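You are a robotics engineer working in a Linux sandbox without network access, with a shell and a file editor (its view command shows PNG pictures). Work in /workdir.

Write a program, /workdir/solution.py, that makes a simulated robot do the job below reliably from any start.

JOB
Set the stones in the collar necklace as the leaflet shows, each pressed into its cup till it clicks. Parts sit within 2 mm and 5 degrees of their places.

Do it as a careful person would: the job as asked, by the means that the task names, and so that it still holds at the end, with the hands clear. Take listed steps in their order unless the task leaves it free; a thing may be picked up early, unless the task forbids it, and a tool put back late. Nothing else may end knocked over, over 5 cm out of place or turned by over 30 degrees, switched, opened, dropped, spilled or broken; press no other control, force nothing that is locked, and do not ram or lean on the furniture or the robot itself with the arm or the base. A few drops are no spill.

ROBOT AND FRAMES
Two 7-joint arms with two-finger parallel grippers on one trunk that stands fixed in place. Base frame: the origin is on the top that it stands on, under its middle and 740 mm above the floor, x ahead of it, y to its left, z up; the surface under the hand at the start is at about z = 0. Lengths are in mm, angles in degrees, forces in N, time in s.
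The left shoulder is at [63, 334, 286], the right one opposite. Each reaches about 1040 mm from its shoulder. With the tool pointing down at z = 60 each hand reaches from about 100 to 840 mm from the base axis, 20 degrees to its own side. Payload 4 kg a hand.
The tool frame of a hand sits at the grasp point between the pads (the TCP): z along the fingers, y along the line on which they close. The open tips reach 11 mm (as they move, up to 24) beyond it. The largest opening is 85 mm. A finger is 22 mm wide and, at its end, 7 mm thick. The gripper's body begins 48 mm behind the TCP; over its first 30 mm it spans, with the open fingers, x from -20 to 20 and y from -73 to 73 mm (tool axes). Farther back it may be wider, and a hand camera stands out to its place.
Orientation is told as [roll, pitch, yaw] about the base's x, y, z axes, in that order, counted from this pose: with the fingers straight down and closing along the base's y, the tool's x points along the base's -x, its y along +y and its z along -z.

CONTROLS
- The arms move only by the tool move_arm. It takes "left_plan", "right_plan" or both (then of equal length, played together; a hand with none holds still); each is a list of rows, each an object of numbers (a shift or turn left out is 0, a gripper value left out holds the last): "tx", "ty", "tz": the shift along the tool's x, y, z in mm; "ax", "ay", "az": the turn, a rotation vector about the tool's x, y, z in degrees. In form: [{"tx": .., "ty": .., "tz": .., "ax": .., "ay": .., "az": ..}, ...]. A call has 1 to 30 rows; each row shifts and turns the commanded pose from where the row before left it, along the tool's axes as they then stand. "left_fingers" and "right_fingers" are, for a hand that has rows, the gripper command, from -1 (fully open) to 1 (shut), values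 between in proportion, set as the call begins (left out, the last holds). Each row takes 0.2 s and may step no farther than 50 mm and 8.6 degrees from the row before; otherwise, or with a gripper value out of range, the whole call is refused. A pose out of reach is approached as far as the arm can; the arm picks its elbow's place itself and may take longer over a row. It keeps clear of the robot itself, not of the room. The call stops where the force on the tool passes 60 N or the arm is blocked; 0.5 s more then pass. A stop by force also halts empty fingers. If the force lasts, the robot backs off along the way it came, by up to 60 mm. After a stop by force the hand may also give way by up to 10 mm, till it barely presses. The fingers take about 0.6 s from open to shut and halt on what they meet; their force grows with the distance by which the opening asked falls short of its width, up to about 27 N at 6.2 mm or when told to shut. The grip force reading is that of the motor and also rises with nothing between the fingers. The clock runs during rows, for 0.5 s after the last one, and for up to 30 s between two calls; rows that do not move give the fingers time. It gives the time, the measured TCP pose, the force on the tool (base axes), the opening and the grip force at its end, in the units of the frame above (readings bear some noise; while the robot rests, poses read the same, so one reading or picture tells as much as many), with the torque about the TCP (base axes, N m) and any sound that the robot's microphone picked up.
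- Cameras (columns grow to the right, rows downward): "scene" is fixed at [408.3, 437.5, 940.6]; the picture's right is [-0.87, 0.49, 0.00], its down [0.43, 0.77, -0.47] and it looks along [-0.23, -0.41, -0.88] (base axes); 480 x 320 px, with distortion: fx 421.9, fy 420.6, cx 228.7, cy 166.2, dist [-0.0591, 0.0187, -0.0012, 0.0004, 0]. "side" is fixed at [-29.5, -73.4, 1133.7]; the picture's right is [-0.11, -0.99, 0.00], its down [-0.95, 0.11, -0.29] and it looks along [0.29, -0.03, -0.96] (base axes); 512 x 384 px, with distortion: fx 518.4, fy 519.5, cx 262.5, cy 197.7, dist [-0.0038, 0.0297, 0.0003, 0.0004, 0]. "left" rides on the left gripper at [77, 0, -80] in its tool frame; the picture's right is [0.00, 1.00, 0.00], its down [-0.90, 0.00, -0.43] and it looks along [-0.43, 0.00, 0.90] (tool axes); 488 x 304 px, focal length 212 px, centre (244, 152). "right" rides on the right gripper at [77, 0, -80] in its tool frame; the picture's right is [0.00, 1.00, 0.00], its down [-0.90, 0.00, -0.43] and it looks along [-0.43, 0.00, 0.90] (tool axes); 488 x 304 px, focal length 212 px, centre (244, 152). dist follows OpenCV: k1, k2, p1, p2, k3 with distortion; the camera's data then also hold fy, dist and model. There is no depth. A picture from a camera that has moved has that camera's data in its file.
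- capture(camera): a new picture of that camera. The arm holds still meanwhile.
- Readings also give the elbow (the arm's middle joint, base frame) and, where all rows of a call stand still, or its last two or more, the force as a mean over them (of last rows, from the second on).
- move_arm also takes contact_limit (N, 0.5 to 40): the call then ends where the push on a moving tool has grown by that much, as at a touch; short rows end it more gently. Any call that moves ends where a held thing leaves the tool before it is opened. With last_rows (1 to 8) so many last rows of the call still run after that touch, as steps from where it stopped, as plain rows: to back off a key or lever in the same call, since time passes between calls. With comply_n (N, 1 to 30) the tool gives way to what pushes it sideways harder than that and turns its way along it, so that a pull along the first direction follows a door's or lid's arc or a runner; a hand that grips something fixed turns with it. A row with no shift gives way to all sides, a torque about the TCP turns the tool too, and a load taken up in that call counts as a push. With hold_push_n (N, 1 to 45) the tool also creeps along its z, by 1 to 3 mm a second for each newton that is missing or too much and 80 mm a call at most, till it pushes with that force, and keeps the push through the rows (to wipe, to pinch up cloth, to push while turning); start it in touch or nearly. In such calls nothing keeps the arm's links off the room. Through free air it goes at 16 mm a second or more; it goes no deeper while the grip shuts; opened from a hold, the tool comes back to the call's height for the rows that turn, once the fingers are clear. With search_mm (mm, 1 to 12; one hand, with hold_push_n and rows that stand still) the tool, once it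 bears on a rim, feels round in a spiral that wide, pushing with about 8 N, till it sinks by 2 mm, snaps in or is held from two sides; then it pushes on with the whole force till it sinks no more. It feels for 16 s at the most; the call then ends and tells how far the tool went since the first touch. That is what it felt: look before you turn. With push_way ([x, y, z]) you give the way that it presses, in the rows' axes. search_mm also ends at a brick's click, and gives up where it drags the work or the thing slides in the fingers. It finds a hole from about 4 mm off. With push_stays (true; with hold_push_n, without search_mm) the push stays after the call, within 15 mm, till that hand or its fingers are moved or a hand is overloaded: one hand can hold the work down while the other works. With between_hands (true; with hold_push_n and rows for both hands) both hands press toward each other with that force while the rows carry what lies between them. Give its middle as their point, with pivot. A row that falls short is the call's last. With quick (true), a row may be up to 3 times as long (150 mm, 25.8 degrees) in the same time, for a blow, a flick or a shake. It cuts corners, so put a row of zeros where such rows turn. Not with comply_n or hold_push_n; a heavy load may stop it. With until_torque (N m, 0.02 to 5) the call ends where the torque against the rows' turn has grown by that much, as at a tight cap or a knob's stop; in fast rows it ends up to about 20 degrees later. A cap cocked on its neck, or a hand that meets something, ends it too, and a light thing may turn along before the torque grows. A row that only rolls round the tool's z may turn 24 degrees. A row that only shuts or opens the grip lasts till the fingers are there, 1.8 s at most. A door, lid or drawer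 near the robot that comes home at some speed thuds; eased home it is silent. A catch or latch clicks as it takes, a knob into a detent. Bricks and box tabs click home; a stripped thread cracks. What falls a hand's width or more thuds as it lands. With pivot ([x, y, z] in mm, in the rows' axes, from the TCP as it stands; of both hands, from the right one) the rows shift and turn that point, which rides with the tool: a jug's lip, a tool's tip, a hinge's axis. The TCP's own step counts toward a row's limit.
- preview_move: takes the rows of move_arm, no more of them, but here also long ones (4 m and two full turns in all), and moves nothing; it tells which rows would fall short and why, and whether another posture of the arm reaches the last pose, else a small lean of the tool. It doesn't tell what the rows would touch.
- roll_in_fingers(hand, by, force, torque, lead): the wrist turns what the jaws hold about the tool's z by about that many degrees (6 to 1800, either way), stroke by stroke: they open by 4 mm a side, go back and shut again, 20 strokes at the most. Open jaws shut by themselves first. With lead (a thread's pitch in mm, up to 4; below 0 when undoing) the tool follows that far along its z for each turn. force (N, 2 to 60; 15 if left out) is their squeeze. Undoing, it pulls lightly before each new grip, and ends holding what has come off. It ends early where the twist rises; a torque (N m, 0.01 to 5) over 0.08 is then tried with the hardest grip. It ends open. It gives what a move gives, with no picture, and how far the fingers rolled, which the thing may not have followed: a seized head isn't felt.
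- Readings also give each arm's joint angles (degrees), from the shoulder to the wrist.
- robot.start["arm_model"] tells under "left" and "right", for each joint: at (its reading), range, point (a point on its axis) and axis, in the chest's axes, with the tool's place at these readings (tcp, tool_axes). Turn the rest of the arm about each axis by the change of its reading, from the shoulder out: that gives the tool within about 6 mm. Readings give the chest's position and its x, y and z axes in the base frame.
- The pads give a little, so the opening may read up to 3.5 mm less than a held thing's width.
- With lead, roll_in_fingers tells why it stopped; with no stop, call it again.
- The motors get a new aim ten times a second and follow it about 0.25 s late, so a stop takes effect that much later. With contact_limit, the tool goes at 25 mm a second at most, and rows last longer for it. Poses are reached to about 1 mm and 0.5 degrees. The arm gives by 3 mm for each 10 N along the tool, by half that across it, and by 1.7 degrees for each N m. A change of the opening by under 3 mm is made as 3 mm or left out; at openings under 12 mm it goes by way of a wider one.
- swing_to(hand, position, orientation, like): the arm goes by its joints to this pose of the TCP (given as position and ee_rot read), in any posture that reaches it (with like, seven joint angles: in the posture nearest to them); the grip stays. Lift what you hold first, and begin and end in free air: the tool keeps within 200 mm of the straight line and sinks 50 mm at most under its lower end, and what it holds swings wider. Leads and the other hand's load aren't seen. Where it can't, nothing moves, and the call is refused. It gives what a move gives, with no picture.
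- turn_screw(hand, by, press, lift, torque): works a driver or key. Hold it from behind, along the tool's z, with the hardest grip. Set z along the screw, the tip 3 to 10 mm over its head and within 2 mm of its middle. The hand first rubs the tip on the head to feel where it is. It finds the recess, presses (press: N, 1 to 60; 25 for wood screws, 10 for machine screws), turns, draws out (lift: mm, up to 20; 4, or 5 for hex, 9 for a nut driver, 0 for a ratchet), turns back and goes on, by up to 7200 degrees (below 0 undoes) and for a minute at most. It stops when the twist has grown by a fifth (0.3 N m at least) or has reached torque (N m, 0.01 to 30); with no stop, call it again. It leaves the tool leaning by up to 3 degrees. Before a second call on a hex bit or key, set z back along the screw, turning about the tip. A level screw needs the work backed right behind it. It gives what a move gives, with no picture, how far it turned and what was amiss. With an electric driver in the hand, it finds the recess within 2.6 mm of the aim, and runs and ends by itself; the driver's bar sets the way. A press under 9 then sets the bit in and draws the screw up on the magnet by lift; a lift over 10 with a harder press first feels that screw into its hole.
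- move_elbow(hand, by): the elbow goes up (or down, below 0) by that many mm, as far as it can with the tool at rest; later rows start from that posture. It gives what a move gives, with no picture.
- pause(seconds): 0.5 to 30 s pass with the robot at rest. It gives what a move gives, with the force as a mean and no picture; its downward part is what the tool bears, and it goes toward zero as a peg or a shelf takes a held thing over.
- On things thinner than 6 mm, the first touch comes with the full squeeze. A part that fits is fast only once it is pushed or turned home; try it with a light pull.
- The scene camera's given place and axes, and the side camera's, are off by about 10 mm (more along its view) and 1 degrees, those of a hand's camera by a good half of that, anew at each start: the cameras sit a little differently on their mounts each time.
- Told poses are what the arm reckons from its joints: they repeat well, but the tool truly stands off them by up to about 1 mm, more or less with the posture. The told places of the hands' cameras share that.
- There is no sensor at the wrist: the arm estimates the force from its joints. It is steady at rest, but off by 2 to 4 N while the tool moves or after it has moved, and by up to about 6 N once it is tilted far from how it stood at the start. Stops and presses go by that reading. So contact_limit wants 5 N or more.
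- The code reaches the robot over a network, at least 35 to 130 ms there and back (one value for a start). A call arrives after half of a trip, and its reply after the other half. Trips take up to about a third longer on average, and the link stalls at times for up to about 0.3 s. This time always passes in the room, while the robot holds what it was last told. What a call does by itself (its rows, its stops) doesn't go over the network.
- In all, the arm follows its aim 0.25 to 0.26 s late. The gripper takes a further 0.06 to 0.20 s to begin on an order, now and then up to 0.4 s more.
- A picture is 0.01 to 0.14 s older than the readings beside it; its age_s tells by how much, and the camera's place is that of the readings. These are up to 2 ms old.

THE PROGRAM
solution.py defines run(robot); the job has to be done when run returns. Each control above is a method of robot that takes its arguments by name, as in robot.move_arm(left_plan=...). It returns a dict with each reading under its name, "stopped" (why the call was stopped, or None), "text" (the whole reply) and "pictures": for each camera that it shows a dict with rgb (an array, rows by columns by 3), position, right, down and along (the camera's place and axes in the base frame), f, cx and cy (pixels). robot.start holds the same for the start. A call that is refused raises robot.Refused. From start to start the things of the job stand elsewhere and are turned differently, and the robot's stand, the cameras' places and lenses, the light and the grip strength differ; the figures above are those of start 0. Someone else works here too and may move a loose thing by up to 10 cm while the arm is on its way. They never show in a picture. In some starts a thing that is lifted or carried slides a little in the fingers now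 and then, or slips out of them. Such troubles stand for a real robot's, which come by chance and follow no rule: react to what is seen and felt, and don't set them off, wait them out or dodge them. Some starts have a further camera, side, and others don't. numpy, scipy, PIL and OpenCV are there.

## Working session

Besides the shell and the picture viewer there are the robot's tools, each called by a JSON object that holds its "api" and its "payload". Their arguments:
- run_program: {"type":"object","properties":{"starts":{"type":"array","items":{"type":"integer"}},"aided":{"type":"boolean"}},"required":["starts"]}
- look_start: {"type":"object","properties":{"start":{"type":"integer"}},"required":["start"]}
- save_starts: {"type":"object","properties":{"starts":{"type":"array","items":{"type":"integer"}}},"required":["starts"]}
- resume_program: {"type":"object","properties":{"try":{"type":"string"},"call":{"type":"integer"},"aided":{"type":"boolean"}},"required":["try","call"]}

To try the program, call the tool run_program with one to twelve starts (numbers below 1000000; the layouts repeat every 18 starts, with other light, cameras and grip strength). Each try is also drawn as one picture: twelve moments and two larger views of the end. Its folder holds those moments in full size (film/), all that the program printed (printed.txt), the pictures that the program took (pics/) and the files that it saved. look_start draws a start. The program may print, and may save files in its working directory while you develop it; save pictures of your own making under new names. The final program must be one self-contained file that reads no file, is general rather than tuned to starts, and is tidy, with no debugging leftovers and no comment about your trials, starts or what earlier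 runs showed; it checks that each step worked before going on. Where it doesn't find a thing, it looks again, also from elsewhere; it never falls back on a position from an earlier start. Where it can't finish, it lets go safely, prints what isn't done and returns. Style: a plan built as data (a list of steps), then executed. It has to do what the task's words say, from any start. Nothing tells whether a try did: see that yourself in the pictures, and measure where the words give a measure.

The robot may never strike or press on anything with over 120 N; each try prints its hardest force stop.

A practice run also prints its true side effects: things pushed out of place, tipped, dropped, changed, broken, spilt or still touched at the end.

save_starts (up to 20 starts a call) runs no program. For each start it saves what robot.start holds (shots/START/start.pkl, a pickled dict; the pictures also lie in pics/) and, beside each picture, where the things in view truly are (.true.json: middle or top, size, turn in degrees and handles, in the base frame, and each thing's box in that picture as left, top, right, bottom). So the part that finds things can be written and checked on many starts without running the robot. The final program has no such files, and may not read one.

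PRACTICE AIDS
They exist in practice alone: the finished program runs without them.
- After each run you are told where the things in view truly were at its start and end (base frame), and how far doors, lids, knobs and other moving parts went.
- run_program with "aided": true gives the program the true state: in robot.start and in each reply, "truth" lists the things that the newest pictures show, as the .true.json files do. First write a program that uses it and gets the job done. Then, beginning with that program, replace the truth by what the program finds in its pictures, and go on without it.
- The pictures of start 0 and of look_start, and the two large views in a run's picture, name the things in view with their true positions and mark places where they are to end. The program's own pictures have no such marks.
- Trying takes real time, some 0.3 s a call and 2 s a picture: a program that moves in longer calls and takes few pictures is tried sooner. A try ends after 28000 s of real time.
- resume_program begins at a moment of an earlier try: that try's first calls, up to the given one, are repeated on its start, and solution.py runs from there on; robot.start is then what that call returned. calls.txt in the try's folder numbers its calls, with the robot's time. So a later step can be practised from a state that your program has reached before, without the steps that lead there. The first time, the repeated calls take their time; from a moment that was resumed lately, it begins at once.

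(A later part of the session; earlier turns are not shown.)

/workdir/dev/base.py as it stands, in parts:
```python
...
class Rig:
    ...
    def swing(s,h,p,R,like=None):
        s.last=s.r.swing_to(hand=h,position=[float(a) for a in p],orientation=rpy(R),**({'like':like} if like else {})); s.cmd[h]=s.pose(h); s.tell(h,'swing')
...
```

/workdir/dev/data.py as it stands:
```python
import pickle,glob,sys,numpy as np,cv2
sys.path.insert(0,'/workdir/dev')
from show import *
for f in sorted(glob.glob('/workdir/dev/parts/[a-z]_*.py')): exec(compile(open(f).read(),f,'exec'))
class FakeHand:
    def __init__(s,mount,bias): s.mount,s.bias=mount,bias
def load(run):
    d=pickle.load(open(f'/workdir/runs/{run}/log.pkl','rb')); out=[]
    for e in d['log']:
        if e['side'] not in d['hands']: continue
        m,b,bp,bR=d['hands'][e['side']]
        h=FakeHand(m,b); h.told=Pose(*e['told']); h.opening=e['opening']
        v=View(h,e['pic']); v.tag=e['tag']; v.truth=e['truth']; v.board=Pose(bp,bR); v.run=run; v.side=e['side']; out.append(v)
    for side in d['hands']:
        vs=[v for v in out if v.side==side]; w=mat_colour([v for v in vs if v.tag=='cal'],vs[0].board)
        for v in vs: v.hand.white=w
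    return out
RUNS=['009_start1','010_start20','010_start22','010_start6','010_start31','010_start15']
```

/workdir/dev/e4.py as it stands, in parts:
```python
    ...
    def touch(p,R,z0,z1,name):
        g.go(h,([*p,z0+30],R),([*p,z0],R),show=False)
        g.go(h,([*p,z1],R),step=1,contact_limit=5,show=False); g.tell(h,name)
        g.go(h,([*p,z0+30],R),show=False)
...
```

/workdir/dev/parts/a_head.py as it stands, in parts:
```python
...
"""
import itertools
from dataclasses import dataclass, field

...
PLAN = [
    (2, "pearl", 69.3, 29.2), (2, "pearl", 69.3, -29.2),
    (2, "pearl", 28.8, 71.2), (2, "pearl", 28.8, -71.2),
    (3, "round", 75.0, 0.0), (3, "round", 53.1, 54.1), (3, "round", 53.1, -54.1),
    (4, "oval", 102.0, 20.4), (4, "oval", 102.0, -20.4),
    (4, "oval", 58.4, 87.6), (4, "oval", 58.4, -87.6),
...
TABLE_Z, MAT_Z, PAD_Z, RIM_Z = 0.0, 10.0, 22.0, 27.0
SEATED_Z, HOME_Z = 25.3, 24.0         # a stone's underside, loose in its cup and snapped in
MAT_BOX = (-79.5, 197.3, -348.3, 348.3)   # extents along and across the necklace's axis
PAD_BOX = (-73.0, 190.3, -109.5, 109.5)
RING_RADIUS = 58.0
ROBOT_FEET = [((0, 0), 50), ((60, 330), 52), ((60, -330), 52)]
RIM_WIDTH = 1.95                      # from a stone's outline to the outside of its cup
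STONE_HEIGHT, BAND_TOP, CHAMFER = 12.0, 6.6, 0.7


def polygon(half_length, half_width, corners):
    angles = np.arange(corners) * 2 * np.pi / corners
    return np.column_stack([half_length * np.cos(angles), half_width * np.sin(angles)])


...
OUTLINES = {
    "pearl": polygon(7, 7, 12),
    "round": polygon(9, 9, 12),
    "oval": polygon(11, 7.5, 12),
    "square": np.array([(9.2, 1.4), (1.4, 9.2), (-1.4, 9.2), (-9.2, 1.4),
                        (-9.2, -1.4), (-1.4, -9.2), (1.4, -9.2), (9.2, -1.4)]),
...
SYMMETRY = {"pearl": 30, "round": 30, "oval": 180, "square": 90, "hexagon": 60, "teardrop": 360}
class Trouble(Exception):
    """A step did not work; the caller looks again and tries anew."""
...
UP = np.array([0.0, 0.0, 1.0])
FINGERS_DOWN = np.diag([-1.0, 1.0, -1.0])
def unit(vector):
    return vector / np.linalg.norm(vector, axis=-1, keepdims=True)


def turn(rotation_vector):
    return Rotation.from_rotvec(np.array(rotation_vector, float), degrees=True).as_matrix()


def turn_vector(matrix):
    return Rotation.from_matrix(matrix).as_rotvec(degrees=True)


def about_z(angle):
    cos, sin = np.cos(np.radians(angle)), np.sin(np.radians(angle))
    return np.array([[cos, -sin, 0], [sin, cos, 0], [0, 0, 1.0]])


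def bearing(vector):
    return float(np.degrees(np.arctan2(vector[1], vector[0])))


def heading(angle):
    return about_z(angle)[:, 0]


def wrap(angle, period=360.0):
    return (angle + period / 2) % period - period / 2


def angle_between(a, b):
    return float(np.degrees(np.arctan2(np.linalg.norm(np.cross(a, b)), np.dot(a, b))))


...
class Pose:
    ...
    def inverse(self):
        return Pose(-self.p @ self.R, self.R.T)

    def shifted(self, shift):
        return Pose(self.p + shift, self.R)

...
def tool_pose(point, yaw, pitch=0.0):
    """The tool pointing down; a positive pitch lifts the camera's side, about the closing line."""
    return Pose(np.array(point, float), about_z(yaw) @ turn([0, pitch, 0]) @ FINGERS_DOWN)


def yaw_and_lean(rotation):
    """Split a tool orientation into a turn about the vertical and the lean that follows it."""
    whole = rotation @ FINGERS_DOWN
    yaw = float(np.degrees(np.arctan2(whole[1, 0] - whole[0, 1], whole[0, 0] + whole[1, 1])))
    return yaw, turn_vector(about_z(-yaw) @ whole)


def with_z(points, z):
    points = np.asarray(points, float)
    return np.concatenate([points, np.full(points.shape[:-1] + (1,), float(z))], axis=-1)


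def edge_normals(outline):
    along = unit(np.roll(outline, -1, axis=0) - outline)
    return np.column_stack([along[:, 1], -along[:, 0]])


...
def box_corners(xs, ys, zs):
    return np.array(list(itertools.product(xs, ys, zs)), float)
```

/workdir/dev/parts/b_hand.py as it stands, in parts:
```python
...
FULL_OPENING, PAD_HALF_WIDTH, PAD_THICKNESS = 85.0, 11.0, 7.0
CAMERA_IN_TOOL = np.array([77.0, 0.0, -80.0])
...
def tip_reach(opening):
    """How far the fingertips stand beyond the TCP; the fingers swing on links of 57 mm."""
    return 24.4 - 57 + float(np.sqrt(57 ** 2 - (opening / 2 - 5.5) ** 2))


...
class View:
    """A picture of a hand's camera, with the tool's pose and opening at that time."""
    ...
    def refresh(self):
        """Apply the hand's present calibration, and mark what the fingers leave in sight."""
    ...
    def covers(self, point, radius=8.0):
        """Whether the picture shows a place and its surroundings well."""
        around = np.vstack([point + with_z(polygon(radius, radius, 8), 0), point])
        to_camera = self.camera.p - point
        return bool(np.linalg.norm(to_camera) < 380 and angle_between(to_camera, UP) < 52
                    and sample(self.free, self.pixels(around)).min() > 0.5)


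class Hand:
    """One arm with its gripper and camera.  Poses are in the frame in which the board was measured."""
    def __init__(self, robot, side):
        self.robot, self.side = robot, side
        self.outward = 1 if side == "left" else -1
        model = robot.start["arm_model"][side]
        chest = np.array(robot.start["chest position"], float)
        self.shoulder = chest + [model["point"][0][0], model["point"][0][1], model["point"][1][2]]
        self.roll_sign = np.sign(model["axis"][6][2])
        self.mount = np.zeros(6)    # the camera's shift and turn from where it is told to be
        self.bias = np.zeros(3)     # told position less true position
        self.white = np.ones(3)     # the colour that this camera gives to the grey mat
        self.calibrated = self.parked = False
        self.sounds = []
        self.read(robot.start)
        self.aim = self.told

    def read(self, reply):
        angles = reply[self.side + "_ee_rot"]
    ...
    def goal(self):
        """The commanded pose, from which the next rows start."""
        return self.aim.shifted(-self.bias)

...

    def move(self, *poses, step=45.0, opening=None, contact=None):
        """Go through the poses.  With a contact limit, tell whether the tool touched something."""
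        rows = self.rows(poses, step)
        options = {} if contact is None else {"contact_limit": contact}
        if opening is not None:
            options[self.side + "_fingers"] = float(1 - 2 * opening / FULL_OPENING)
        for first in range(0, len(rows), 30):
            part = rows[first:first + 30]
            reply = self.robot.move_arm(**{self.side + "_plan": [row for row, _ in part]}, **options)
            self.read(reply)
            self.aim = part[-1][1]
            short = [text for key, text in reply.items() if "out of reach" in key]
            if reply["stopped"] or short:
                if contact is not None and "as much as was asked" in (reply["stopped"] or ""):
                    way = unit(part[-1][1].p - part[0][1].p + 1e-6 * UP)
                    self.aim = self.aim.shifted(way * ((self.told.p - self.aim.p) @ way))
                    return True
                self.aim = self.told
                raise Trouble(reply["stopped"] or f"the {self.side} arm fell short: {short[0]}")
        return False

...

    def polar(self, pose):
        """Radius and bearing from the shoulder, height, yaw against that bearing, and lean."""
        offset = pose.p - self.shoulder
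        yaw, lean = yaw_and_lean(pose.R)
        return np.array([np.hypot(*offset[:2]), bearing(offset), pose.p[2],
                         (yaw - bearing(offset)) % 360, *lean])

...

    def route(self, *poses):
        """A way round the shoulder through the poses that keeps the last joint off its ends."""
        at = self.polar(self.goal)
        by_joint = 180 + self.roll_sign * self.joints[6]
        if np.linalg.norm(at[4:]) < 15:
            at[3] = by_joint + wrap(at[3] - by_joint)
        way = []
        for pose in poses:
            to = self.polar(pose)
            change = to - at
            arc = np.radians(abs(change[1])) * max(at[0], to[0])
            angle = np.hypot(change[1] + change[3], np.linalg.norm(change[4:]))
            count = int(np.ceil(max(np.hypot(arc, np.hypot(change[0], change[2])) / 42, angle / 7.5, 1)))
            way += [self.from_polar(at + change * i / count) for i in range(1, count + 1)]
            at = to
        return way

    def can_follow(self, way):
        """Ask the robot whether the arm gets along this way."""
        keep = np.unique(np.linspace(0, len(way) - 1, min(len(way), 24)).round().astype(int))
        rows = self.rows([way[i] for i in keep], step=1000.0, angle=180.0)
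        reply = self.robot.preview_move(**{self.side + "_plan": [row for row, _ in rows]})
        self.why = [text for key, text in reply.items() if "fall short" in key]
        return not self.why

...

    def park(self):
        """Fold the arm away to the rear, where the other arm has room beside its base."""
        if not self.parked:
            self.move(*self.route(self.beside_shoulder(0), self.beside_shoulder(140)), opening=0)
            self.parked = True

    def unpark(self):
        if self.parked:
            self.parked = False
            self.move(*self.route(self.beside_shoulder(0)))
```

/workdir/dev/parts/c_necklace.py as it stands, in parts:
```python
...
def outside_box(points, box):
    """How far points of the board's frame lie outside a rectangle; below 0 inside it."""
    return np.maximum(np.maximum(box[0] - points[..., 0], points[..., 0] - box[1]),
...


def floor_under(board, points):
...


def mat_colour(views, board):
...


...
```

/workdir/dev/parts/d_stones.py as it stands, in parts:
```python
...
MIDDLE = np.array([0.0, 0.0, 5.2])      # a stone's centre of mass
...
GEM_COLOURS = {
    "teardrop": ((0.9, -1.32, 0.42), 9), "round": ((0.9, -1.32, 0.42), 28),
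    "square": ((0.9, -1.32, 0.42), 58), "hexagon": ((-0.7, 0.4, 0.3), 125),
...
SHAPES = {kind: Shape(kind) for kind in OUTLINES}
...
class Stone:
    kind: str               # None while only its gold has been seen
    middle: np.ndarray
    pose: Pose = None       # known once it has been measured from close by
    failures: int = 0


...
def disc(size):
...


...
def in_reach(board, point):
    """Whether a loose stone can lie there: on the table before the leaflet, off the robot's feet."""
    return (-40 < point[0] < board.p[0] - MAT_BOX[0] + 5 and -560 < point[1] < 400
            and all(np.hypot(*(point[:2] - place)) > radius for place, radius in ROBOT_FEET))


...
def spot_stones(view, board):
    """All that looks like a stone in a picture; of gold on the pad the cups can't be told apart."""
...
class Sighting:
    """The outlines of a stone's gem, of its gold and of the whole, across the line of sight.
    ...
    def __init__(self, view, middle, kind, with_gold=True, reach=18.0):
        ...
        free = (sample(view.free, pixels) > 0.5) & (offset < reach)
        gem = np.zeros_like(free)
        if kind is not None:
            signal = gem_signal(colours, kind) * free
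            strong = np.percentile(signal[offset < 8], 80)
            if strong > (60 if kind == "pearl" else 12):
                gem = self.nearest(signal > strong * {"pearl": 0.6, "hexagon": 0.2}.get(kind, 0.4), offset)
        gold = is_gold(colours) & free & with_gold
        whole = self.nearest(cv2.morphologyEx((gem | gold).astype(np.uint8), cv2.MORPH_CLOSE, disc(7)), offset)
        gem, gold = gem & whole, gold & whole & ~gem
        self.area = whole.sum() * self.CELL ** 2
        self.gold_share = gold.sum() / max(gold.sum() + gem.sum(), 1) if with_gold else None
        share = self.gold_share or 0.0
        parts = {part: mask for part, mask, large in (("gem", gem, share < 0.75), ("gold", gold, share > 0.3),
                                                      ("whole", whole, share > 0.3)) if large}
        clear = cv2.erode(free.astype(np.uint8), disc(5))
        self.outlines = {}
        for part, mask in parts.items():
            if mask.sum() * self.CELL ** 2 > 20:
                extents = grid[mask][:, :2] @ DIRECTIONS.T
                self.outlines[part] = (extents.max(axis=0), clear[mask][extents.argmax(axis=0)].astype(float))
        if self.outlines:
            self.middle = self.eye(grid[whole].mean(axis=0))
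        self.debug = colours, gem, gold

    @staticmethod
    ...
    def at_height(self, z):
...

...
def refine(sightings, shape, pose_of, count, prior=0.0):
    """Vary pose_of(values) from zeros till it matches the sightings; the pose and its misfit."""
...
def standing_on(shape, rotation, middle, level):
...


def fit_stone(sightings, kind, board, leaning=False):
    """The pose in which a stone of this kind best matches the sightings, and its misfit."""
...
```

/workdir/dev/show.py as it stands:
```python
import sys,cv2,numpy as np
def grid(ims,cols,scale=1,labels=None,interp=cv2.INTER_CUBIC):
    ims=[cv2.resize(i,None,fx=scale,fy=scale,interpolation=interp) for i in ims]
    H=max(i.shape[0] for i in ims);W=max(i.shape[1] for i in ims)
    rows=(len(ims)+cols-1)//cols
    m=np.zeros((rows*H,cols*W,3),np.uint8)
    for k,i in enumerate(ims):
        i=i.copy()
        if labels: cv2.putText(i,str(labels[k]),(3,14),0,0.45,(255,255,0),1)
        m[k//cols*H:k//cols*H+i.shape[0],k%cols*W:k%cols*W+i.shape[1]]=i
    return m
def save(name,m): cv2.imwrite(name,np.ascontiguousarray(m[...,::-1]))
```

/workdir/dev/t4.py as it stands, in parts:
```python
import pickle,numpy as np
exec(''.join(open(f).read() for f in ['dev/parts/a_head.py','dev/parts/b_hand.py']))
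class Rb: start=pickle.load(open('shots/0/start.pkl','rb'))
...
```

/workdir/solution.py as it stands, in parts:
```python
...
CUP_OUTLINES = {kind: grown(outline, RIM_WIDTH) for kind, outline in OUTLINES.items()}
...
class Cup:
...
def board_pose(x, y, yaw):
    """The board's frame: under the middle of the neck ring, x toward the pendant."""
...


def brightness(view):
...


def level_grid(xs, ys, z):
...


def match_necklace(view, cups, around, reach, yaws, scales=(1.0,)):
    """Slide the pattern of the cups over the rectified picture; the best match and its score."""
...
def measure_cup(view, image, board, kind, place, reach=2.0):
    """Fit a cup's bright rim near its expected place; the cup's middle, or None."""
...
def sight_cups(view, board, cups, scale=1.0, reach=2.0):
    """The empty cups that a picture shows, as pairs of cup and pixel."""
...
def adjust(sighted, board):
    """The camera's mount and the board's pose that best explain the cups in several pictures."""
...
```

View /workdir/dev/a.png

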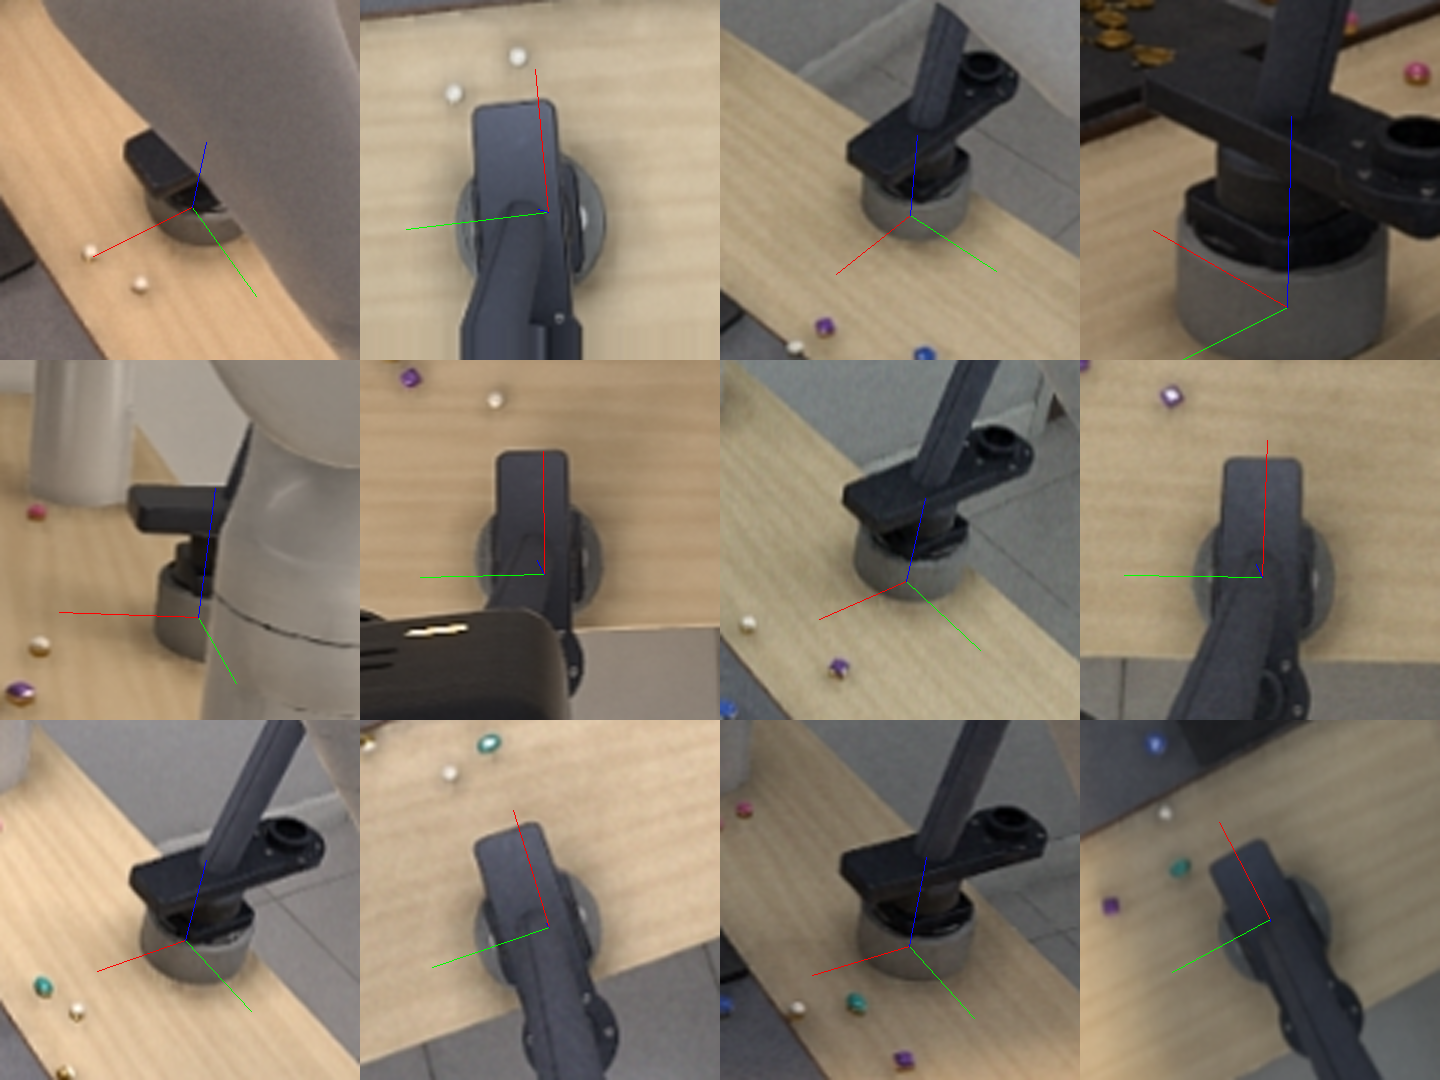

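```bash
cd /workdir; python - <<'E'
s=open('dev/parts/a_head.py').read()
s=s.replace("RING_RADIUS = 58.0\nROBOT_FEET = [((0, 0), 50), ((60, 330), 52), ((60, -330), 52)]\n","")
s=s.replace("STONE_HEIGHT, BAND_TOP, CHAMFER = 12.0, 6.6, 0.7\n","""STONE_HEIGHT, BAND_TOP, CHAMFER = 12.0, 6.6, 0.7

# The parts of the robot that stand on the table, as (x, y, radius, top).
COLUMNS = np.array([(0, 0, 48, 1000), (48, 0, 28, 125), (60, 330, 52, 1000), (60, -330, 52, 1000)], float)
""")
s=s.replace("from dataclasses import dataclass, field","from dataclasses import dataclass, field")
open('dev/parts/a_head.py','w').write(s)

s=open('dev/parts/d_stones.py').read()
s=s.replace("all(np.hypot(*(point[:2] - place)) > radius for place, radius in ROBOT_FEET))","all(np.linalg.norm(point[:2] - COLUMNS[:, :2], axis=1) > COLUMNS[:, 2]))")
s=s.replace("cv2.MORPH_CLOSE, disc(7))","cv2.MORPH_CLOSE, disc(13))")
s=s.replace("        self.debug = colours, gem, gold\n","        self.debug = colours, gem, gold  # DBG\n")
s=s.replace('''    failures: int = 0
''','''    views: list = field(default_factory=list)
    failures: int = 0
''')
s+='''def measure_stone(views, middle, kinds, board):
    """Which of these kinds the stone near middle is, how it lies, and the misfit; or None."""
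    results = []
    for kind in kinds:
        sightings = [Sighting(view, middle, kind, with_gold=middle[2] < PAD_Z) for view in views]
        if all(sighting.outlines for sighting in sightings):
            pose, cost = fit_stone(sightings, kind, board)
            around = floor_under(board, pose(MIDDLE) + with_z(polygon(16, 16, 8), 0))
            if cost > 0.3 and len(views) > 1 and (np.ptp(around) > 0 or around[0] == PAD_Z):
                leaning, leaning_cost = fit_stone(sightings, kind, board, leaning=True)
                if leaning_cost < 0.7 * cost:
                    pose, cost = leaning, leaning_cost
            results.append((cost, kind, pose, sightings[-1]))
    if not results:
        return None
    cost, kind, pose, latest = min(results, key=lambda result: result[0])
    sharpened, _ = refine([latest], SHAPES[kind], lambda values: Pose(pose.p + [*values, 0], pose.R), 2)
    return kind, sharpened, cost


def measure_held(view, kind, held):
    """Where the stone sits in the tool's frame, given about where; with the misfit, or None."""
    sighting = Sighting(view, view.tool(held(MIDDLE)), kind, with_gold=False, reach=SHAPES[kind].radius + 4)
    if not sighting.outlines:
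        return None
    start = view.tool @ held

    def pose_of(values):
        return Pose(start.p + [*values[:2], 0], about_z(5 * values[2] * (SYMMETRY[kind] > 30)) @ start.R)

    pose, cost = refine([sighting], SHAPES[kind], pose_of, 3)
    return view.tool.inverse() @ pose, cost


'''
open('dev/parts/d_stones.py','w').write(s)

s=open('dev/parts/b_hand.py').read()
a=s.index("    def move(self"); b=s.index("    def polar(")
s=s[:a]+'''    def send(self, rows, **options):
        reply = self.robot.move_arm(**{self.side + "_plan": rows}, **options)
        self.read(reply)
        short = [text for key, text in reply.items() if "out of reach" in key]
        touched = "as much as was asked" in (reply["stopped"] or "")
        if short or (reply["stopped"] and not touched):
            self.aim, self.readings = self.told, 1
            raise Trouble(reply["stopped"] or f"the {self.side} arm fell short at {short[0]}")
        return touched

    def move(self, *poses, step=45.0, opening=None, contact=None):
        """Go through the poses.  With a contact limit, tell whether the tool touched something."""
        rows = self.rows(poses, step)
        options = {} if contact is None else {"contact_limit": contact}
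        if opening is not None:
            options[self.side + "_fingers"] = float(1 - 2 * opening / FULL_OPENING)
        for first in range(0, len(rows), 30):
            part, before = rows[first:first + 30], self.aim
            touched = self.send([row for row, _ in part], **options)
            self.aim = part[-1][1]
            if touched:
                way = unit(self.aim.p - before.p)
                self.aim, self.readings = self.aim.shifted(way * ((self.told.p - self.aim.p) @ way)), 2
                return True
        LOG.append(('err', self.side, (self.told.p - self.aim.p).round(2), np.round(turn_vector(self.told.R @ self.aim.R.T), 2), len(rows), self.readings))  # DBG
        if len(rows) > 1 and contact is None:
            self.readings = min(self.readings + 1, 6)
            self.aim = self.aim.shifted((self.told.p - self.aim.p) / self.readings)
        return False

    def grip(self, opening):
        self.move(self.goal, opening=opening)

    def lower_to(self, z, contact=6.0):
        return self.move(self.goal.at_height(z), step=2.0, contact=contact)

    def push(self, force, **options):
        """Bear straight down with a force."""
        self.send([{"tz": 0}] * 3, hold_push_n=force, push_way=(-UP @ self.aim.R).tolist(), **options)
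        self.aim, self.readings = Pose(self.told.p, self.aim.R), 1

'''+s[b:]
s=s.replace("        self.aim = self.told\n\n    def read","        self.aim = self.told        # the commanded pose, a mean over so many readings\n        self.readings = 2\n\n    def read")
s=s.replace('''    def route(self, *poses):
        """A way round the shoulder through the poses that keeps the last joint off its ends."""
        at = self.polar(self.goal)
        by_joint = 180 + self.roll_sign * self.joints[6]
        if np.linalg.norm(at[4:]) < 15:
''','''    def route(self, *poses, start=None):
        """A way round the shoulder through the poses that keeps the last joint off its ends."""
        at = self.polar(start or self.goal)
        by_joint = 180 + self.roll_sign * self.joints[6]
        if start is None and np.linalg.norm(at[4:]) < 15:
''')
s=s.replace('''        self.why = [text for key, text in reply.items() if "fall short" in key]
        return not self.why''','''        say('   preview', [text for key, text in reply.items() if "fall short" in key]) if any("fall short" in key for key in reply) else 0  # DBG
        return not any("fall short" in key for key in reply)''')
s=s.replace("min(len(way), 24)","min(len(way), 30)")
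open('dev/parts/b_hand.py','w').write(s)
E
cat > dev/parts/e_plan.py <<'E'
# ------------------------------------------------------------------------------------------------
# Planning grips and ways
# ------------------------------------------------------------------------------------------------

# The hand behind its fingers as balls (x, y, z, radius) in the tool frame; the last is the camera.
HAND_BALLS = np.array([(0, 30, -58, 21), (0, -30, -58, 21), (0, 0, -62, 22), (0, 0, -95, 38),
                       (0, 0, -130, 42), (0, 0, -180, 44), (0, 0, -245, 44), (0, 0, -310, 46),
                       (77, 0, -90, 24)], float)
BALL_MARGIN = 14.0
TRAVEL_Z, HOVER = 88.0, 35.0
OPEN_MIDDLE = np.array([310.0, 0.0, 135.0])
PICK_SLACK, PUT_SLACK = 8.0, 5.0        # how much wider than the stone the fingers open
BAND_MIDDLE = (CHAMFER + BAND_TOP) / 2
TIP_OVER_UNDERSIDE = 2.2                # keeps the fingertips off the rim while the stone sinks in
SPARE_PLACES = [(u, v, MAT_Z) for u in (-20, 30, 80, 130) for v in (-175, -230, -285)]


@functools.lru_cache(maxsize=None)
def hand_probes(opening):
    """Points of the fingers and the balls of the hand, as (x, y, z, radius) in the tool frame."""
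    tip, inner = tip_reach(opening), opening / 2
    finger = np.vstack([
        box_corners((-11, -4, 4, 11), (inner, inner + PAD_THICKNESS), (tip, tip - 10, tip - 22)),
        box_corners((-8, 0, 8), (inner + 14,), (tip - 6, tip - 18, tip - 30)),
        box_corners((-15, 15), (inner + 1, inner + 12, inner + 24), (tip - 40,))])
    return np.vstack([with_z(finger, 0), with_z(finger * [1, -1, 1], 0), HAND_BALLS])


class Room:
    """What the hand has to keep clear of, as upright prisms."""

    def __init__(self, board, cups, stones):
        self.board = board
        posts = [(*board(cup.place)[:2], np.linalg.norm(CUP_OUTLINES[cup.kind], axis=1).max(), RIM_Z)
                 for cup in cups]
        posts += [(*board(cup.place)[:2], np.linalg.norm(OUTLINES[cup.kind], axis=1).max(), HOME_Z + STONE_HEIGHT)
                  for cup in cups if cup.filled]
        for stone in stones:
            flat = stone.pose is not None and stone.pose.tilt < 5
            radius = np.linalg.norm(OUTLINES[stone.kind or "teardrop"], axis=1).max()
            posts.append((*stone.middle[:2], radius + (0.5 if flat else 2.0), stone.middle[2] + (7 if flat else 11)))
        self.posts = np.vstack([COLUMNS, posts])

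    def gap(self, poses, opening):
        """The least sideways gap between the hand in these poses and what it doesn't pass over."""
        probes = hand_probes(round(opening))
        points = np.vstack([pose(probes[:, :3]) for pose in poses])
        radius = np.tile(probes[:, 3], len(poses))
        bottom = points[:, 2] - radius - np.where(radius > 0, 4.0, 0.2)
        local = self.board.local(points)
        to_leaflet = local[:, 0] - MAT_BOX[0] + 10 + 0.3 * points[:, 2]
        sides = np.column_stack([
            np.linalg.norm(points[:, None, :2] - self.posts[:, :2], axis=2) - self.posts[:, 2],
            outside_box(local, MAT_BOX), outside_box(local, PAD_BOX), to_leaflet, np.full(len(points), -50.0)])
        tops = np.r_[self.posts[:, 3], MAT_Z, PAD_Z, 280.0, TABLE_Z]
        return float((np.where(bottom[:, None] < tops, sides, 200.0).min(axis=1)
                      - radius - BALL_MARGIN * (radius > 0)).min())

    def awkwardness(self, hand, pose, opening):
        """A cost of working at a pose and of hovering over it; infinite where that can't be done."""
        poses = [pose, pose.shifted(HOVER * UP)]
        strain = max(hand.strain(each) for each in poses)
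        gap = self.gap(poses, opening) if strain < 0.95 else 0.0
        return 2 * strain ** 2 + 0.25 * max(0.0, 6 - gap) if gap > 1 else np.inf

    def way(self, hand, start, end, opening):
        """The poses of a way from start to end that passes over the stones, or None."""
        def raised(pose):
            return pose.at_height(max(pose.p[2], TRAVEL_Z))

        def drawn_out(pose):
            offset = OPEN_MIDDLE - pose.p
            return pose.shifted(offset * min(1.0, 120 / np.linalg.norm(offset))).at_height(OPEN_MIDDLE[2])

        def righted(pose):
            return tool_pose(pose.p, yaw_and_lean(pose.R)[0])

        choices = [(raised,), (raised, righted), (raised, drawn_out), (raised, drawn_out, righted),
                   (raised, drawn_out, drawn_out, righted)]
        if np.linalg.norm(end.p - start.p) < 40:
            choices.insert(0, ())
        allowed = min(0.5, self.gap([start], opening)), max(1.0, hand.strain(start))
        for stages in choices:
            out, back = ([*itertools.accumulate(stages, lambda pose, stage: stage(pose), initial=pose)]
                         for pose in (start, end))
            way = hand.route(*out[1:], *back[::-1], start=start if start is not hand.goal else None)
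            if self.gap(way, opening) >= allowed[0] and max(map(hand.strain, way)) <= allowed[1]:
                return way
        return None


@dataclass
class Transfer:
    """How a hand takes a stone and where it lets go of it."""
    cost: float
    hand: Hand
    width: float
    held: Pose          # the stone in the tool's frame
    pick: Pose
    put: Pose = None
    cup: Cup = None


def grip_lines(stone):
    """The level lines along which fingers can close on the band: (point, direction, width)."""
    outline, pose = OUTLINES[stone.kind], stone.pose
    normals = edge_normals(outline)
    if 12 < pose.tilt < 168:
        normals = np.outer((1, -1), unit(np.cross(UP, pose.R[:, 2])) @ pose.R[:, :2])
    for normal in normals:
        across, along = outline @ normal, outline @ [-normal[1], normal[0]]
        faces = [along[across > across.max() - 0.3], along[across < across.min() + 0.3]]
        low, high = max(face.min() for face in faces), min(face.max() for face in faces)
        if len(normals) == 2 or (high > low - 0.5 and min(map(len, faces)) > 1):
            point = normal * (across.max() + across.min()) / 2 + np.array([-normal[1], normal[0]]) * (low + high) / 2
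            yield with_z(point, BAND_MIDDLE), with_z(normal, 0), float(np.ptp(across))


def pitch_pairs(stone, aim):
    """The pitches of the tool at taking and at letting go, with a cost for each pair."""
    tilt = stone.pose.tilt
    if aim != "turn":
        pitches = (0, 10, -10, 20, -20, 30, -30) + ((40, 50) if aim == "shift" else ())
        return [(pitch, pitch, (pitch / 25) ** 2) for pitch in pitches]
    turns = [(tilt - 90, 0.0)] if tilt > 130 else [(tilt - left, left / 25) for left in (0, 15, 28) if left < tilt]
    pairs = [(low, low + by, cost + (low / 35) ** 2 + ((low + by) / 70) ** 2)
             for by, cost in turns for low in range(-35, 1, 5) if low + by <= 72]
    return pairs + [(high, low, cost) for low, high, cost in pairs]


def grips(stone, aim):
    """Ways to hold the stone, as (cost, width, stone in the tool's frame, pitch at letting go)."""
    shape, pose = SHAPES[stone.kind], stone.pose
    lines = list(grip_lines(stone))
    narrowest = min(width for _, _, width in lines)
    patch = box_corners((-1.5, 0, 1.5), (0,), np.linspace(-2.7, 2.7, 10))
    for (point, direction, width), (first, last, cost) in itertools.product(lines, pitch_pairs(stone, aim)):
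        closing = unit((pose.R @ direction) * [1, 1, 0])
        turned = turn(closing * (last - first)) @ pose.R
        if aim == "turn" and angle_between(turned[:, 2], UP) > pose.tilt - abs(last - first) + 2:
            continue
        heights = [((point - shape.corners) @ rotation[2]).max() for rotation in (pose.R, turned)]
        rooms = heights[0] - 0.9, heights[1] - {"set": TIP_OVER_UNDERSIDE, "shift": 0.9, "turn": 0.3}[aim]
        rotation = tool_pose(point, bearing(closing) - 90, first).R.T @ pose.R
        touching = patch @ np.array([np.cross(direction, UP), direction, UP]) @ rotation.T
        if aim == "turn":       # a stone that is left on its side should lie low
            cost += 0.5 * (heights[1] - 7) * (pose.tilt > 130)
        else:
            cost += 0.4 * (width - narrowest)
        for offset in (0, 2, -2, 3.5, -3.5, 5, -5, 7.5, -7.5):
            depth = min(5.0, *((room - PAD_HALF_WIDTH * abs(np.sin(pitch)) - offset * np.sin(pitch)) / np.cos(pitch)
                               for room, pitch in zip(rooms, np.radians([first, last]))))
            covered = np.mean((touching[:, 2] < depth) & (abs(touching[:, 0] + offset) < PAD_HALF_WIDTH))
            if covered >= 0.5:
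                held = Pose(np.array([offset, 0, tip_reach(width) - depth]) - rotation @ point, rotation)
                yield cost + 5 * (1 - covered) + 0.06 * abs(offset), width, held, last


def puts(transfer, stone, pitch, cup, room):
    """The tool's poses at which it could let go: over the cup, or over a spare place on the mat."""
    board = room.board
    if cup is not None:
        for spin in range(0, 360, SYMMETRY[stone.kind]):
            yield Pose(board(with_z(cup.place[:2], SEATED_Z)), about_z(spin) @ board.R) @ transfer.held.inverse()
        return
    for place in board(SPARE_PLACES):
        if (np.linalg.norm(room.posts[:, :2] - place[:2], axis=1) - room.posts[:, 2]).min() > 28:
            for yaw in range(0, 360, 30):
                rotation = tool_pose(place, yaw, pitch).R @ transfer.held.R
                yield standing_on(SHAPES[stone.kind], rotation, place, MAT_Z) @ transfer.held.inverse()


def detour(hand, start, end):
    change = hand.polar(end) - hand.polar(start)
    return abs(change[3]) / 250 + np.linalg.norm(end.p - start.p) / 600


def plan_transfers(stone, aim, cup, hands, room):
    """Transfers that set, turn or shift a stone, the best first."""
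    holds, transfers = list(grips(stone, aim)), []
    for hand in hands:
        picks = []
        for cost, width, held, pitch in holds:
            pick = stone.pose @ held.inverse()
            cost += room.awkwardness(hand, pick, width + PICK_SLACK)
            if np.isfinite(cost):
                cost += 1.5 if hand.parked else detour(hand, hand.goal, pick) + 0.5 * (not hovers(hand, pick))
                picks.append((Transfer(cost, hand, width, held, pick), pitch))
        taken = []
        for transfer, pitch in sorted(picks, key=lambda pick: pick[0].cost):
            if len(taken) < 10 and all(abs(turn_vector(other.pick.R.T @ transfer.pick.R)).max() > 4 for other in taken):
                options = [(room.awkwardness(hand, put, transfer.width + PUT_SLACK) + detour(hand, transfer.pick, put), put)
                           for put in puts(transfer, stone, pitch, cup, room)]
                cost, transfer.put = min(options, key=lambda option: option[0], default=(np.inf, None))
                if np.isfinite(cost):
                    transfer.cost, transfer.cup = transfer.cost + cost, cup
                    taken.append(transfer)
        transfers += taken
    return sorted(transfers, key=lambda transfer: transfer.cost)


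def hovers(hand, pick):
    """Whether the hand stands about over this pose."""
    return (np.linalg.norm(hand.goal.p - pick.p - HOVER * UP) < 7
            and np.linalg.norm(turn_vector(hand.goal.R.T @ pick.R)) < 17)


def viewpoints(hand, point, distance, room, unlike=None):
    """Tool poses from which the camera sees a point from about that far, the best first."""
    options = []
    for twist, pitch, ahead in itertools.product(range(30, 331, 20), (0, 15, -15, 28, -28), (8, 20, 30)):
        pose = tool_pose(point, bearing(point - hand.shoulder) + twist, pitch)
        sight = pose.R @ turn([0, -ahead, 0]) @ UP
        pose = pose.shifted(-distance * sight - pose.R @ CAMERA_IN_TOOL)
        slant = angle_between(sight, -UP)
        if slant < 46 and pose.p[2] > 62:
            cost = room.awkwardness(hand, pose, 60) + (pitch / 30) ** 2 + (slant / 30) ** 2
            cost += 0 if hand.parked else detour(hand, hand.goal, pose)
            cost += 3 * (unlike is not None and angle_between(sight, point - unlike.camera.p) < 25)
            options.append((cost, pose))
    return [pose for cost, pose in sorted(options, key=lambda option: option[0]) if np.isfinite(cost)]


E
cat > dev/parts/f_job.py <<'E'
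# ------------------------------------------------------------------------------------------------
# Doing the job
# ------------------------------------------------------------------------------------------------

CLOSE_LOOK, WIDE_LOOK, LOOK_OPENING = 140.0, 225.0, 50.0
PRESS_FORCES = (26, 34, 42)
ATTEMPTS = 14


class Job:
    def __init__(self, robot):
        self.hands = [Hand(robot, side) for side in ("left", "right")]
        self.hand = self.hands[0]
        self.cups = [Cup(step, kind, np.array([u, v, RIM_Z])) for step, kind, u, v in PLAN]
        self.board = None
        self.stones = []
        self.carried = None     # the stone in the fingers, with its transfer

    def room(self, without=None):
        return Room(self.board, self.cups, [stone for stone in self.stones if stone is not without])

    # Getting ready

    def prepare(self):
        self.hands[1].park()
        self.find_necklace()
        self.calibrate()
        self.search(OPEN_MIDDLE, lambda: len(self.stones) >= len(self.cups))

    def find_necklace(self):
        hand = self.hand
        for x, y in ((330, -80), (330, 80), (290, -220), (400, -80)):
            hand.move(*hand.route(tool_pose((x, y, 260), 180)), opening=FULL_OPENING)
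            score, board, _ = match_necklace(hand.look(), self.cups, np.array([x - 70.0, y]), 160, range(0, 360, 5))
            if score > 0.55:
                self.board = board
                return
        raise Trouble("the necklace wasn't found")

    def calibrate(self):
        """Find the camera's mount from the cups, seen from all round, and the height by a touch."""
        hand, board, sighted = self.hand, self.board, []
        twists = sorted((60, 130, 200, 280), reverse=bool(hand.polar(hand.goal)[3] > 180))
        for twist in twists + [165, 95, 240]:
            middle = board([95, 0, 0])
            yaw = bearing(middle - hand.shoulder) + twist
            hand.move(*hand.route(tool_pose(middle + 20 * heading(yaw) + 125 * UP, yaw)), opening=FULL_OPENING)
            view = hand.look()
            _, seen, scale = match_necklace(view, self.cups, middle, 30, bearing(board.R[:, 0]) + np.arange(-4, 5),
                                            (1.0,) if sighted else np.arange(0.88, 1.13, 0.02))
            sightings = sight_cups(view, seen, self.cups, scale, 3.0)
            if len(sightings) >= 2:
                sighted.append((view, sightings))
                hand.mount, board, _ = adjust(sighted, board)
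            if len(sighted) >= 4:
                break
        else:
            raise Trouble("the cups can't be made out")
        views = [view for view, _ in sighted]
        self.feel_height(board([20, 0, PAD_Z]))
        for view in views:
            view.refresh()
        hand.mount, board, misses = adjust([(view, sight_cups(view, board, self.cups) or old) for view, old in sighted], board)
        say('calibrated', hand.side, hand.mount, hand.bias, board.p, bearing(board.R[:, 0]), misses)  # DBG
        if misses > 1.5:
            raise Trouble("the camera can't be calibrated")
        if not any(other.calibrated for other in self.hands):
            self.board = board
        hand.white, hand.calibrated = mat_colour(views, board), True
        for view in views:
            view.refresh()
            self.note(view)

    def feel_height(self, point):
        hand, z = self.hand, point[2] + tip_reach(0)
        above = tool_pose(with_z(point[:2], TRAVEL_Z), bearing(point - hand.shoulder) + 180)
        hand.move(*hand.route(above), above.at_height(z + 6), opening=0)
        for _ in range(3):
            if hand.lower_to(z - 4, contact=5) and abs(hand.pose.p[2] - z) < 2.5:
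                hand.bias[2] += hand.pose.p[2] - z
                break
        hand.move(above)

    def use(self, hand):
        if hand is not self.hand:
            say('switch to', hand.side)  # DBG
            self.retire()
            self.hand.park()
            self.hand = hand
            hand.unpark()
        if not hand.calibrated:
            self.calibrate()

    def retire(self):
        """Bring the working hand upright and high over the open middle of the table."""
        hand = self.hand
        twist = np.clip(hand.polar(hand.goal)[3], 80, 280)
        point = np.array([330.0, 30.0 * hand.outward, 220.0])
        pose = tool_pose(point, bearing(point - hand.shoulder) + twist)
        if not self.travel(pose):
            hand.move(hand.goal.shifted(60 * UP))
            hand.swing(pose)

    def travel(self, end, then=(), opening=None, without=None):
        """Go to a pose by a clear way, if there is one and the arm can go on from there."""
        hand, room, ways = self.hand, self.room(without), []
        for start, stop in zip([hand.goal, end, *then], [end, *then]):
            ways.append(room.way(hand, start, stop, 30 if ways else opening or hand.opening))
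            if ways[-1] is None:
                say('   no way', hand.polar(start), hand.polar(stop))  # DBG
                return False
        if not hand.can_follow(sum(ways, [])):
            return False
        hand.move(*ways[0], opening=opening)
        return True

    # Finding stones

    def look_at(self, point, distance, unlike=None):
        for hand in sorted(self.hands, key=lambda hand: hand.parked):
            poses = viewpoints(hand, point, distance, self.room(), unlike)
            if poses:
                self.use(hand)
            for pose in poses[:9:2]:
                if self.travel(pose, opening=FULL_OPENING if distance > CLOSE_LOOK else LOOK_OPENING):
                    view = hand.look()
                    self.note(view)
                    return view
        raise Trouble("there is no place to look from")

    def note(self, view):
        """Bring the list of loose stones up to date with a picture."""
        set_stones = [self.board(cup.place) for cup in self.cups if cup.filled]
        seen = [stone for stone in spot_stones(view, self.board)
                if all(np.linalg.norm((stone.middle - place)[:2]) > 10 for place in set_stones)]
        for stone in list(self.stones):
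            match = min(seen, key=lambda other: np.linalg.norm(other.middle - stone.middle), default=None)
            if match is not None and np.linalg.norm((match.middle - stone.middle)[:2]) < 14:
                seen.remove(match)
                if stone.pose is None:
                    stone.kind, stone.middle = match.kind or stone.kind, match.middle
            elif view.covers(stone.middle, 16) and np.linalg.norm(view.camera.p - stone.middle) < 200:
                self.stones.remove(stone)
        self.stones += seen

    def search(self, near, enough):
        """Look over the table, outward from a place, till enough has been found."""
        unseen = [point for point in level_grid(range(0, 480, 40), range(-490, 360, 40), MAT_Z).reshape(-1, 3)
                  if in_reach(self.board, point)]
        while unseen and not enough():
            target = min(unseen, key=lambda point: np.linalg.norm(point - near))
            patch = [point for point in unseen if np.linalg.norm(point - target) < 100]
            try:
                view = self.look_at(np.mean(patch, axis=0), WIDE_LOOK)
            except Trouble:
                view = None
            unseen = [point for point in unseen if point is not target and not (view and view.covers(point))]
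            say('  searched', np.mean(patch, axis=0), len(unseen), len(self.stones))  # DBG

    def measure(self, stone, view):
        """Fit the stone to this picture and the one before; tell whether it is clear how it lies."""
        kinds = [stone.kind]
        if stone.kind in (None, "pearl") and (stone.pose is None or stone.pose.tilt > 100):
            kinds = {cup.kind for cup in self.cups if not cup.filled}
        for views in [stone.views[-1:] + [view]] + [[view]] * bool(stone.views):
            result = measure_stone(views, stone.middle, kinds, self.board)
            say('  fit', stone.kind, len(views), result and (result[0], result[1](MIDDLE), result[1].tilt, bearing(result[1].R[:, 0]), result[2]), truth_near(stone.middle))  # DBG
            if result is not None and result[2] < 0.6:
                stone.kind, stone.pose, cost = result
                stone.middle, stone.views = stone.pose(MIDDLE), views
                return len(views) > 1 or (stone.pose.tilt < 1 and cost < 0.3)
        stone.pose, stone.views = None, [view]
        return False

    def examine(self, stone):
        stone.views = []
        for _ in range(4):
            view = self.look_at(stone.middle, CLOSE_LOOK, unlike=stone.views[-1] if stone.views else None)
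            if stone not in self.stones:
                return False
            if self.measure(stone, view):
                return True
        self.stones.remove(stone)
        return False

    def find(self, kind):
        """A loose stone of this kind, measured from close by."""
        def candidates():
            return [stone for stone in self.stones if stone.kind in (kind, None)]

        for _ in range(len(self.cups)):
            self.search(self.hand.goal.p, candidates)
            if not candidates():
                break
            stone = min(candidates(), key=lambda stone: (stone.kind is None, stone.failures,
                                                         np.linalg.norm(stone.middle - self.hand.goal.p)))
            if self.examine(stone) and stone.kind == kind:
                return stone
        raise Trouble(f"no loose {kind} stone was found")

    # Moving stones

    def approach(self, stone, cup):
        """Choose a transfer and hover over the stone, looking till the hand stands right for it."""
        for _ in range(4):
            for transfer in self.transfers(stone, cup):
                if transfer.hand is self.hand and hovers(self.hand, transfer.pick):
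                    return transfer
                self.use(transfer.hand)
                then = [transfer.pick, transfer.put.shifted(HOVER * UP), transfer.put]
                if self.travel(transfer.pick.shifted(HOVER * UP), then, LOOK_OPENING, without=stone):
                    break
            else:
                raise Trouble(f"there is no way to take the {stone.kind} stone")
            view = self.hand.look()
            self.note(view)
            if stone not in self.stones or not self.measure(stone, view) or stone.kind != cup.kind:
                raise Trouble("the stone doesn't lie as it did")
        raise Trouble("the stone can't be measured well")

    def transfers(self, stone, cup):
        aim = "turn" if stone.pose.tilt > 12 else "set" if stone.pose.tilt < 1 else "shift"
        for aim in dict.fromkeys((aim, "shift")):
            transfers = plan_transfers(stone, aim, cup if aim == "set" else None, self.hands, self.room(stone))
            say('  plan', aim, [(t.hand.side[0], round(t.cost, 1), round(t.hand.polar(t.pick)[5]), round(t.hand.polar(t.pick)[3])) for t in transfers[:6]], len(transfers))  # DBG
            yield from sorted(transfers, key=lambda transfer: transfer.hand is not transfers[0].hand)

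    def take(self, stone, transfer):
        hand, pick = self.hand, transfer.pick
        hand.move(pick.shifted(16 * UP), step=10, opening=transfer.width + PICK_SLACK)
        for _ in range(2):
            if not hand.move(pick, step=3, contact=7) or hand.pose.p[2] < pick.p[2] + 1.5:
                break
        else:
            raise Trouble("a finger came down on something")
        hand.grip(0)
        say('  took', hand.pose.p - pick.p, 'gap', hand.opening, transfer.width, 'held', transfer.held.p, 'pitch', hand.polar(pick)[5], hand.polar(transfer.put)[5], hand.joints)  # DBG
        self.stones.remove(stone)
        self.carried = stone, transfer
        if not -2.0 < hand.opening - transfer.width < 1.6:
            raise Trouble("the fingers didn't close on the stone's band")
        missed = hand.pose.local(pick.p) * [1, 0, 1]
        transfer.held = transfer.held.shifted(missed)

    def carry(self, pose):
        if not self.travel(pose):
            raise Trouble("there is no way to carry the stone")
        if self.hand.opening < self.carried[1].width - 2.5:
            raise Trouble("the stone has left the fingers")

    def let_go(self):
        """Open a little and lift the fingers off the stone; where the stone was left."""
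        (stone, transfer), hand = self.carried, self.hand
        middle = hand.pose(transfer.held(MIDDLE))
        hand.grip(max(hand.opening, transfer.width) + PUT_SLACK)
        self.carried = None
        self.stones.append(Stone(stone.kind, middle, failures=stone.failures))
        hand.move(hand.goal.shifted(18 * UP), step=6)
        return self.stones[-1]

    def put_down(self, transfer):
        hand = self.hand
        self.carry(transfer.put.shifted(8 * UP))
        hand.move(transfer.put.shifted(-2.5 * UP), step=1.5, contact=5)
        say('  put', hand.pose.p - transfer.put.p, hand.force, hand.joints)  # DBG
        self.let_go().failures = -1

    def aim_at_cup(self, transfer):
        """Look at the cup and the held stone; the tool's pose that seats the one in the other."""
        hand, cup, put = self.hand, transfer.cup, transfer.put
        ahead = unit(put.R[:, 0] * [1, 1, 0])
        for back in (20, 38, 55):
            self.carry(put.shifted(HOVER * UP - (back + max(0, 25 * put.R[2, 0])) * ahead))
            view = hand.look()
            middle = measure_cup(view, brightness(view), self.board, cup.kind, cup.place, 2.5)
            seen = measure_held(view, cup.kind, transfer.held)
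            say('  hover cup', None if middle is None else middle - self.board(cup.place), 'held', seen and (seen[0].p - transfer.held.p, turn_vector(seen[0].R @ transfer.held.R.T), seen[1]), 'true', truth_in_hand(view), transfer.held([0, 0, 6]))  # DBG
            if middle is not None and seen is not None and seen[1] < 0.35:
                stone = put @ seen[0]
                spin = wrap(bearing(self.board.R[:, 0]) - bearing(stone.R[:, 0]), SYMMETRY[cup.kind])
                return Pose(with_z(middle[:2], SEATED_Z), about_z(spin) @ stone.R) @ seen[0].inverse()
        raise Trouble("the cup or the held stone can't be made out")

    def seat(self, transfer):
        hand = self.hand
        for _ in range(3):
            put = self.aim_at_cup(transfer)
            put = EXPERIMENT(self, put)  # DBG
            hand.move(put.shifted(18 * UP), put.shifted(6 * UP), step=20)
            touched = hand.move(put.shifted(-3 * UP), step=1.2, contact=6)
            say('  seat', touched, hand.pose.p - put.p, hand.force, hand.sounds[-1:])  # DBG
            if hand.pose.p[2] > put.p[2] + 0.8:
                hand.push(10, search_mm=3)
                say('  search', hand.pose.p - put.p, hand.force, LAST[0]['text'][-400:])  # DBG
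            if hand.pose.p[2] < put.p[2] + 0.8:
                return
        raise Trouble("the stone doesn't sink into its cup")

    def press(self, stone, cup):
        """Press the seated stone home with the shut fingertips."""
        hand, top = self.hand, SEATED_Z + STONE_HEIGHT + tip_reach(0)
        pose = tool_pose(with_z(stone.middle[:2], top), yaw_and_lean(hand.goal.R)[0])
        hand.move(pose.shifted(10 * UP), opening=0)
        hand.grip(0)
        hand.sounds.clear()
        hand.lower_to(top - 3)
        say('  top', hand.pose.p - pose.p, hand.force, hand.opening)  # DBG
        for force in PRESS_FORCES:
            hand.push(force)
            say('  press', hand.pose.p - pose.p, hand.force, hand.sounds)  # DBG
            if any("snap" in sound for sound in hand.sounds):
                cup.filled = True
                self.stones.remove(stone)
                break
        hand.move(hand.goal.at_height(TRAVEL_Z))
        if not cup.filled:
            raise Trouble("the stone didn't snap in")

    def recover(self):
        """Get the hand free, and lay down what it may still hold."""
        hand = self.hand
        if self.carried is not None:
            stone, transfer = self.carried
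            if hand.opening > 6:
                hand.lower_to(hand.goal.p[2] - 70)
                self.let_go()
            self.carried = None
        hand.move(hand.goal.at_height(max(hand.goal.p[2], TRAVEL_Z)))

    def fill(self, cup):
        for _ in range(ATTEMPTS):
            stone = None
            try:
                stone = self.find(cup.kind)
                transfer = self.approach(stone, cup)
                self.take(stone, transfer)
                if transfer.cup is None:
                    self.put_down(transfer)
                    continue
                self.seat(transfer)
                self.press(self.let_go(), cup)
                return
            except Trouble as trouble:
                print(f"step {cup.step}, {cup.kind}: {trouble}; trying again")
                if stone is not None:
                    stone.failures += 1
                self.recover()
        raise Trouble(f"a {cup.kind} stone couldn't be set")


def run(robot):
    robot = Logged(robot)  # DBG
    job = Job(robot)
    try:
        job.prepare()
        for cup in job.cups:
            say('CUP', cup.kind, cup.place)  # DBG
            job.fill(cup)
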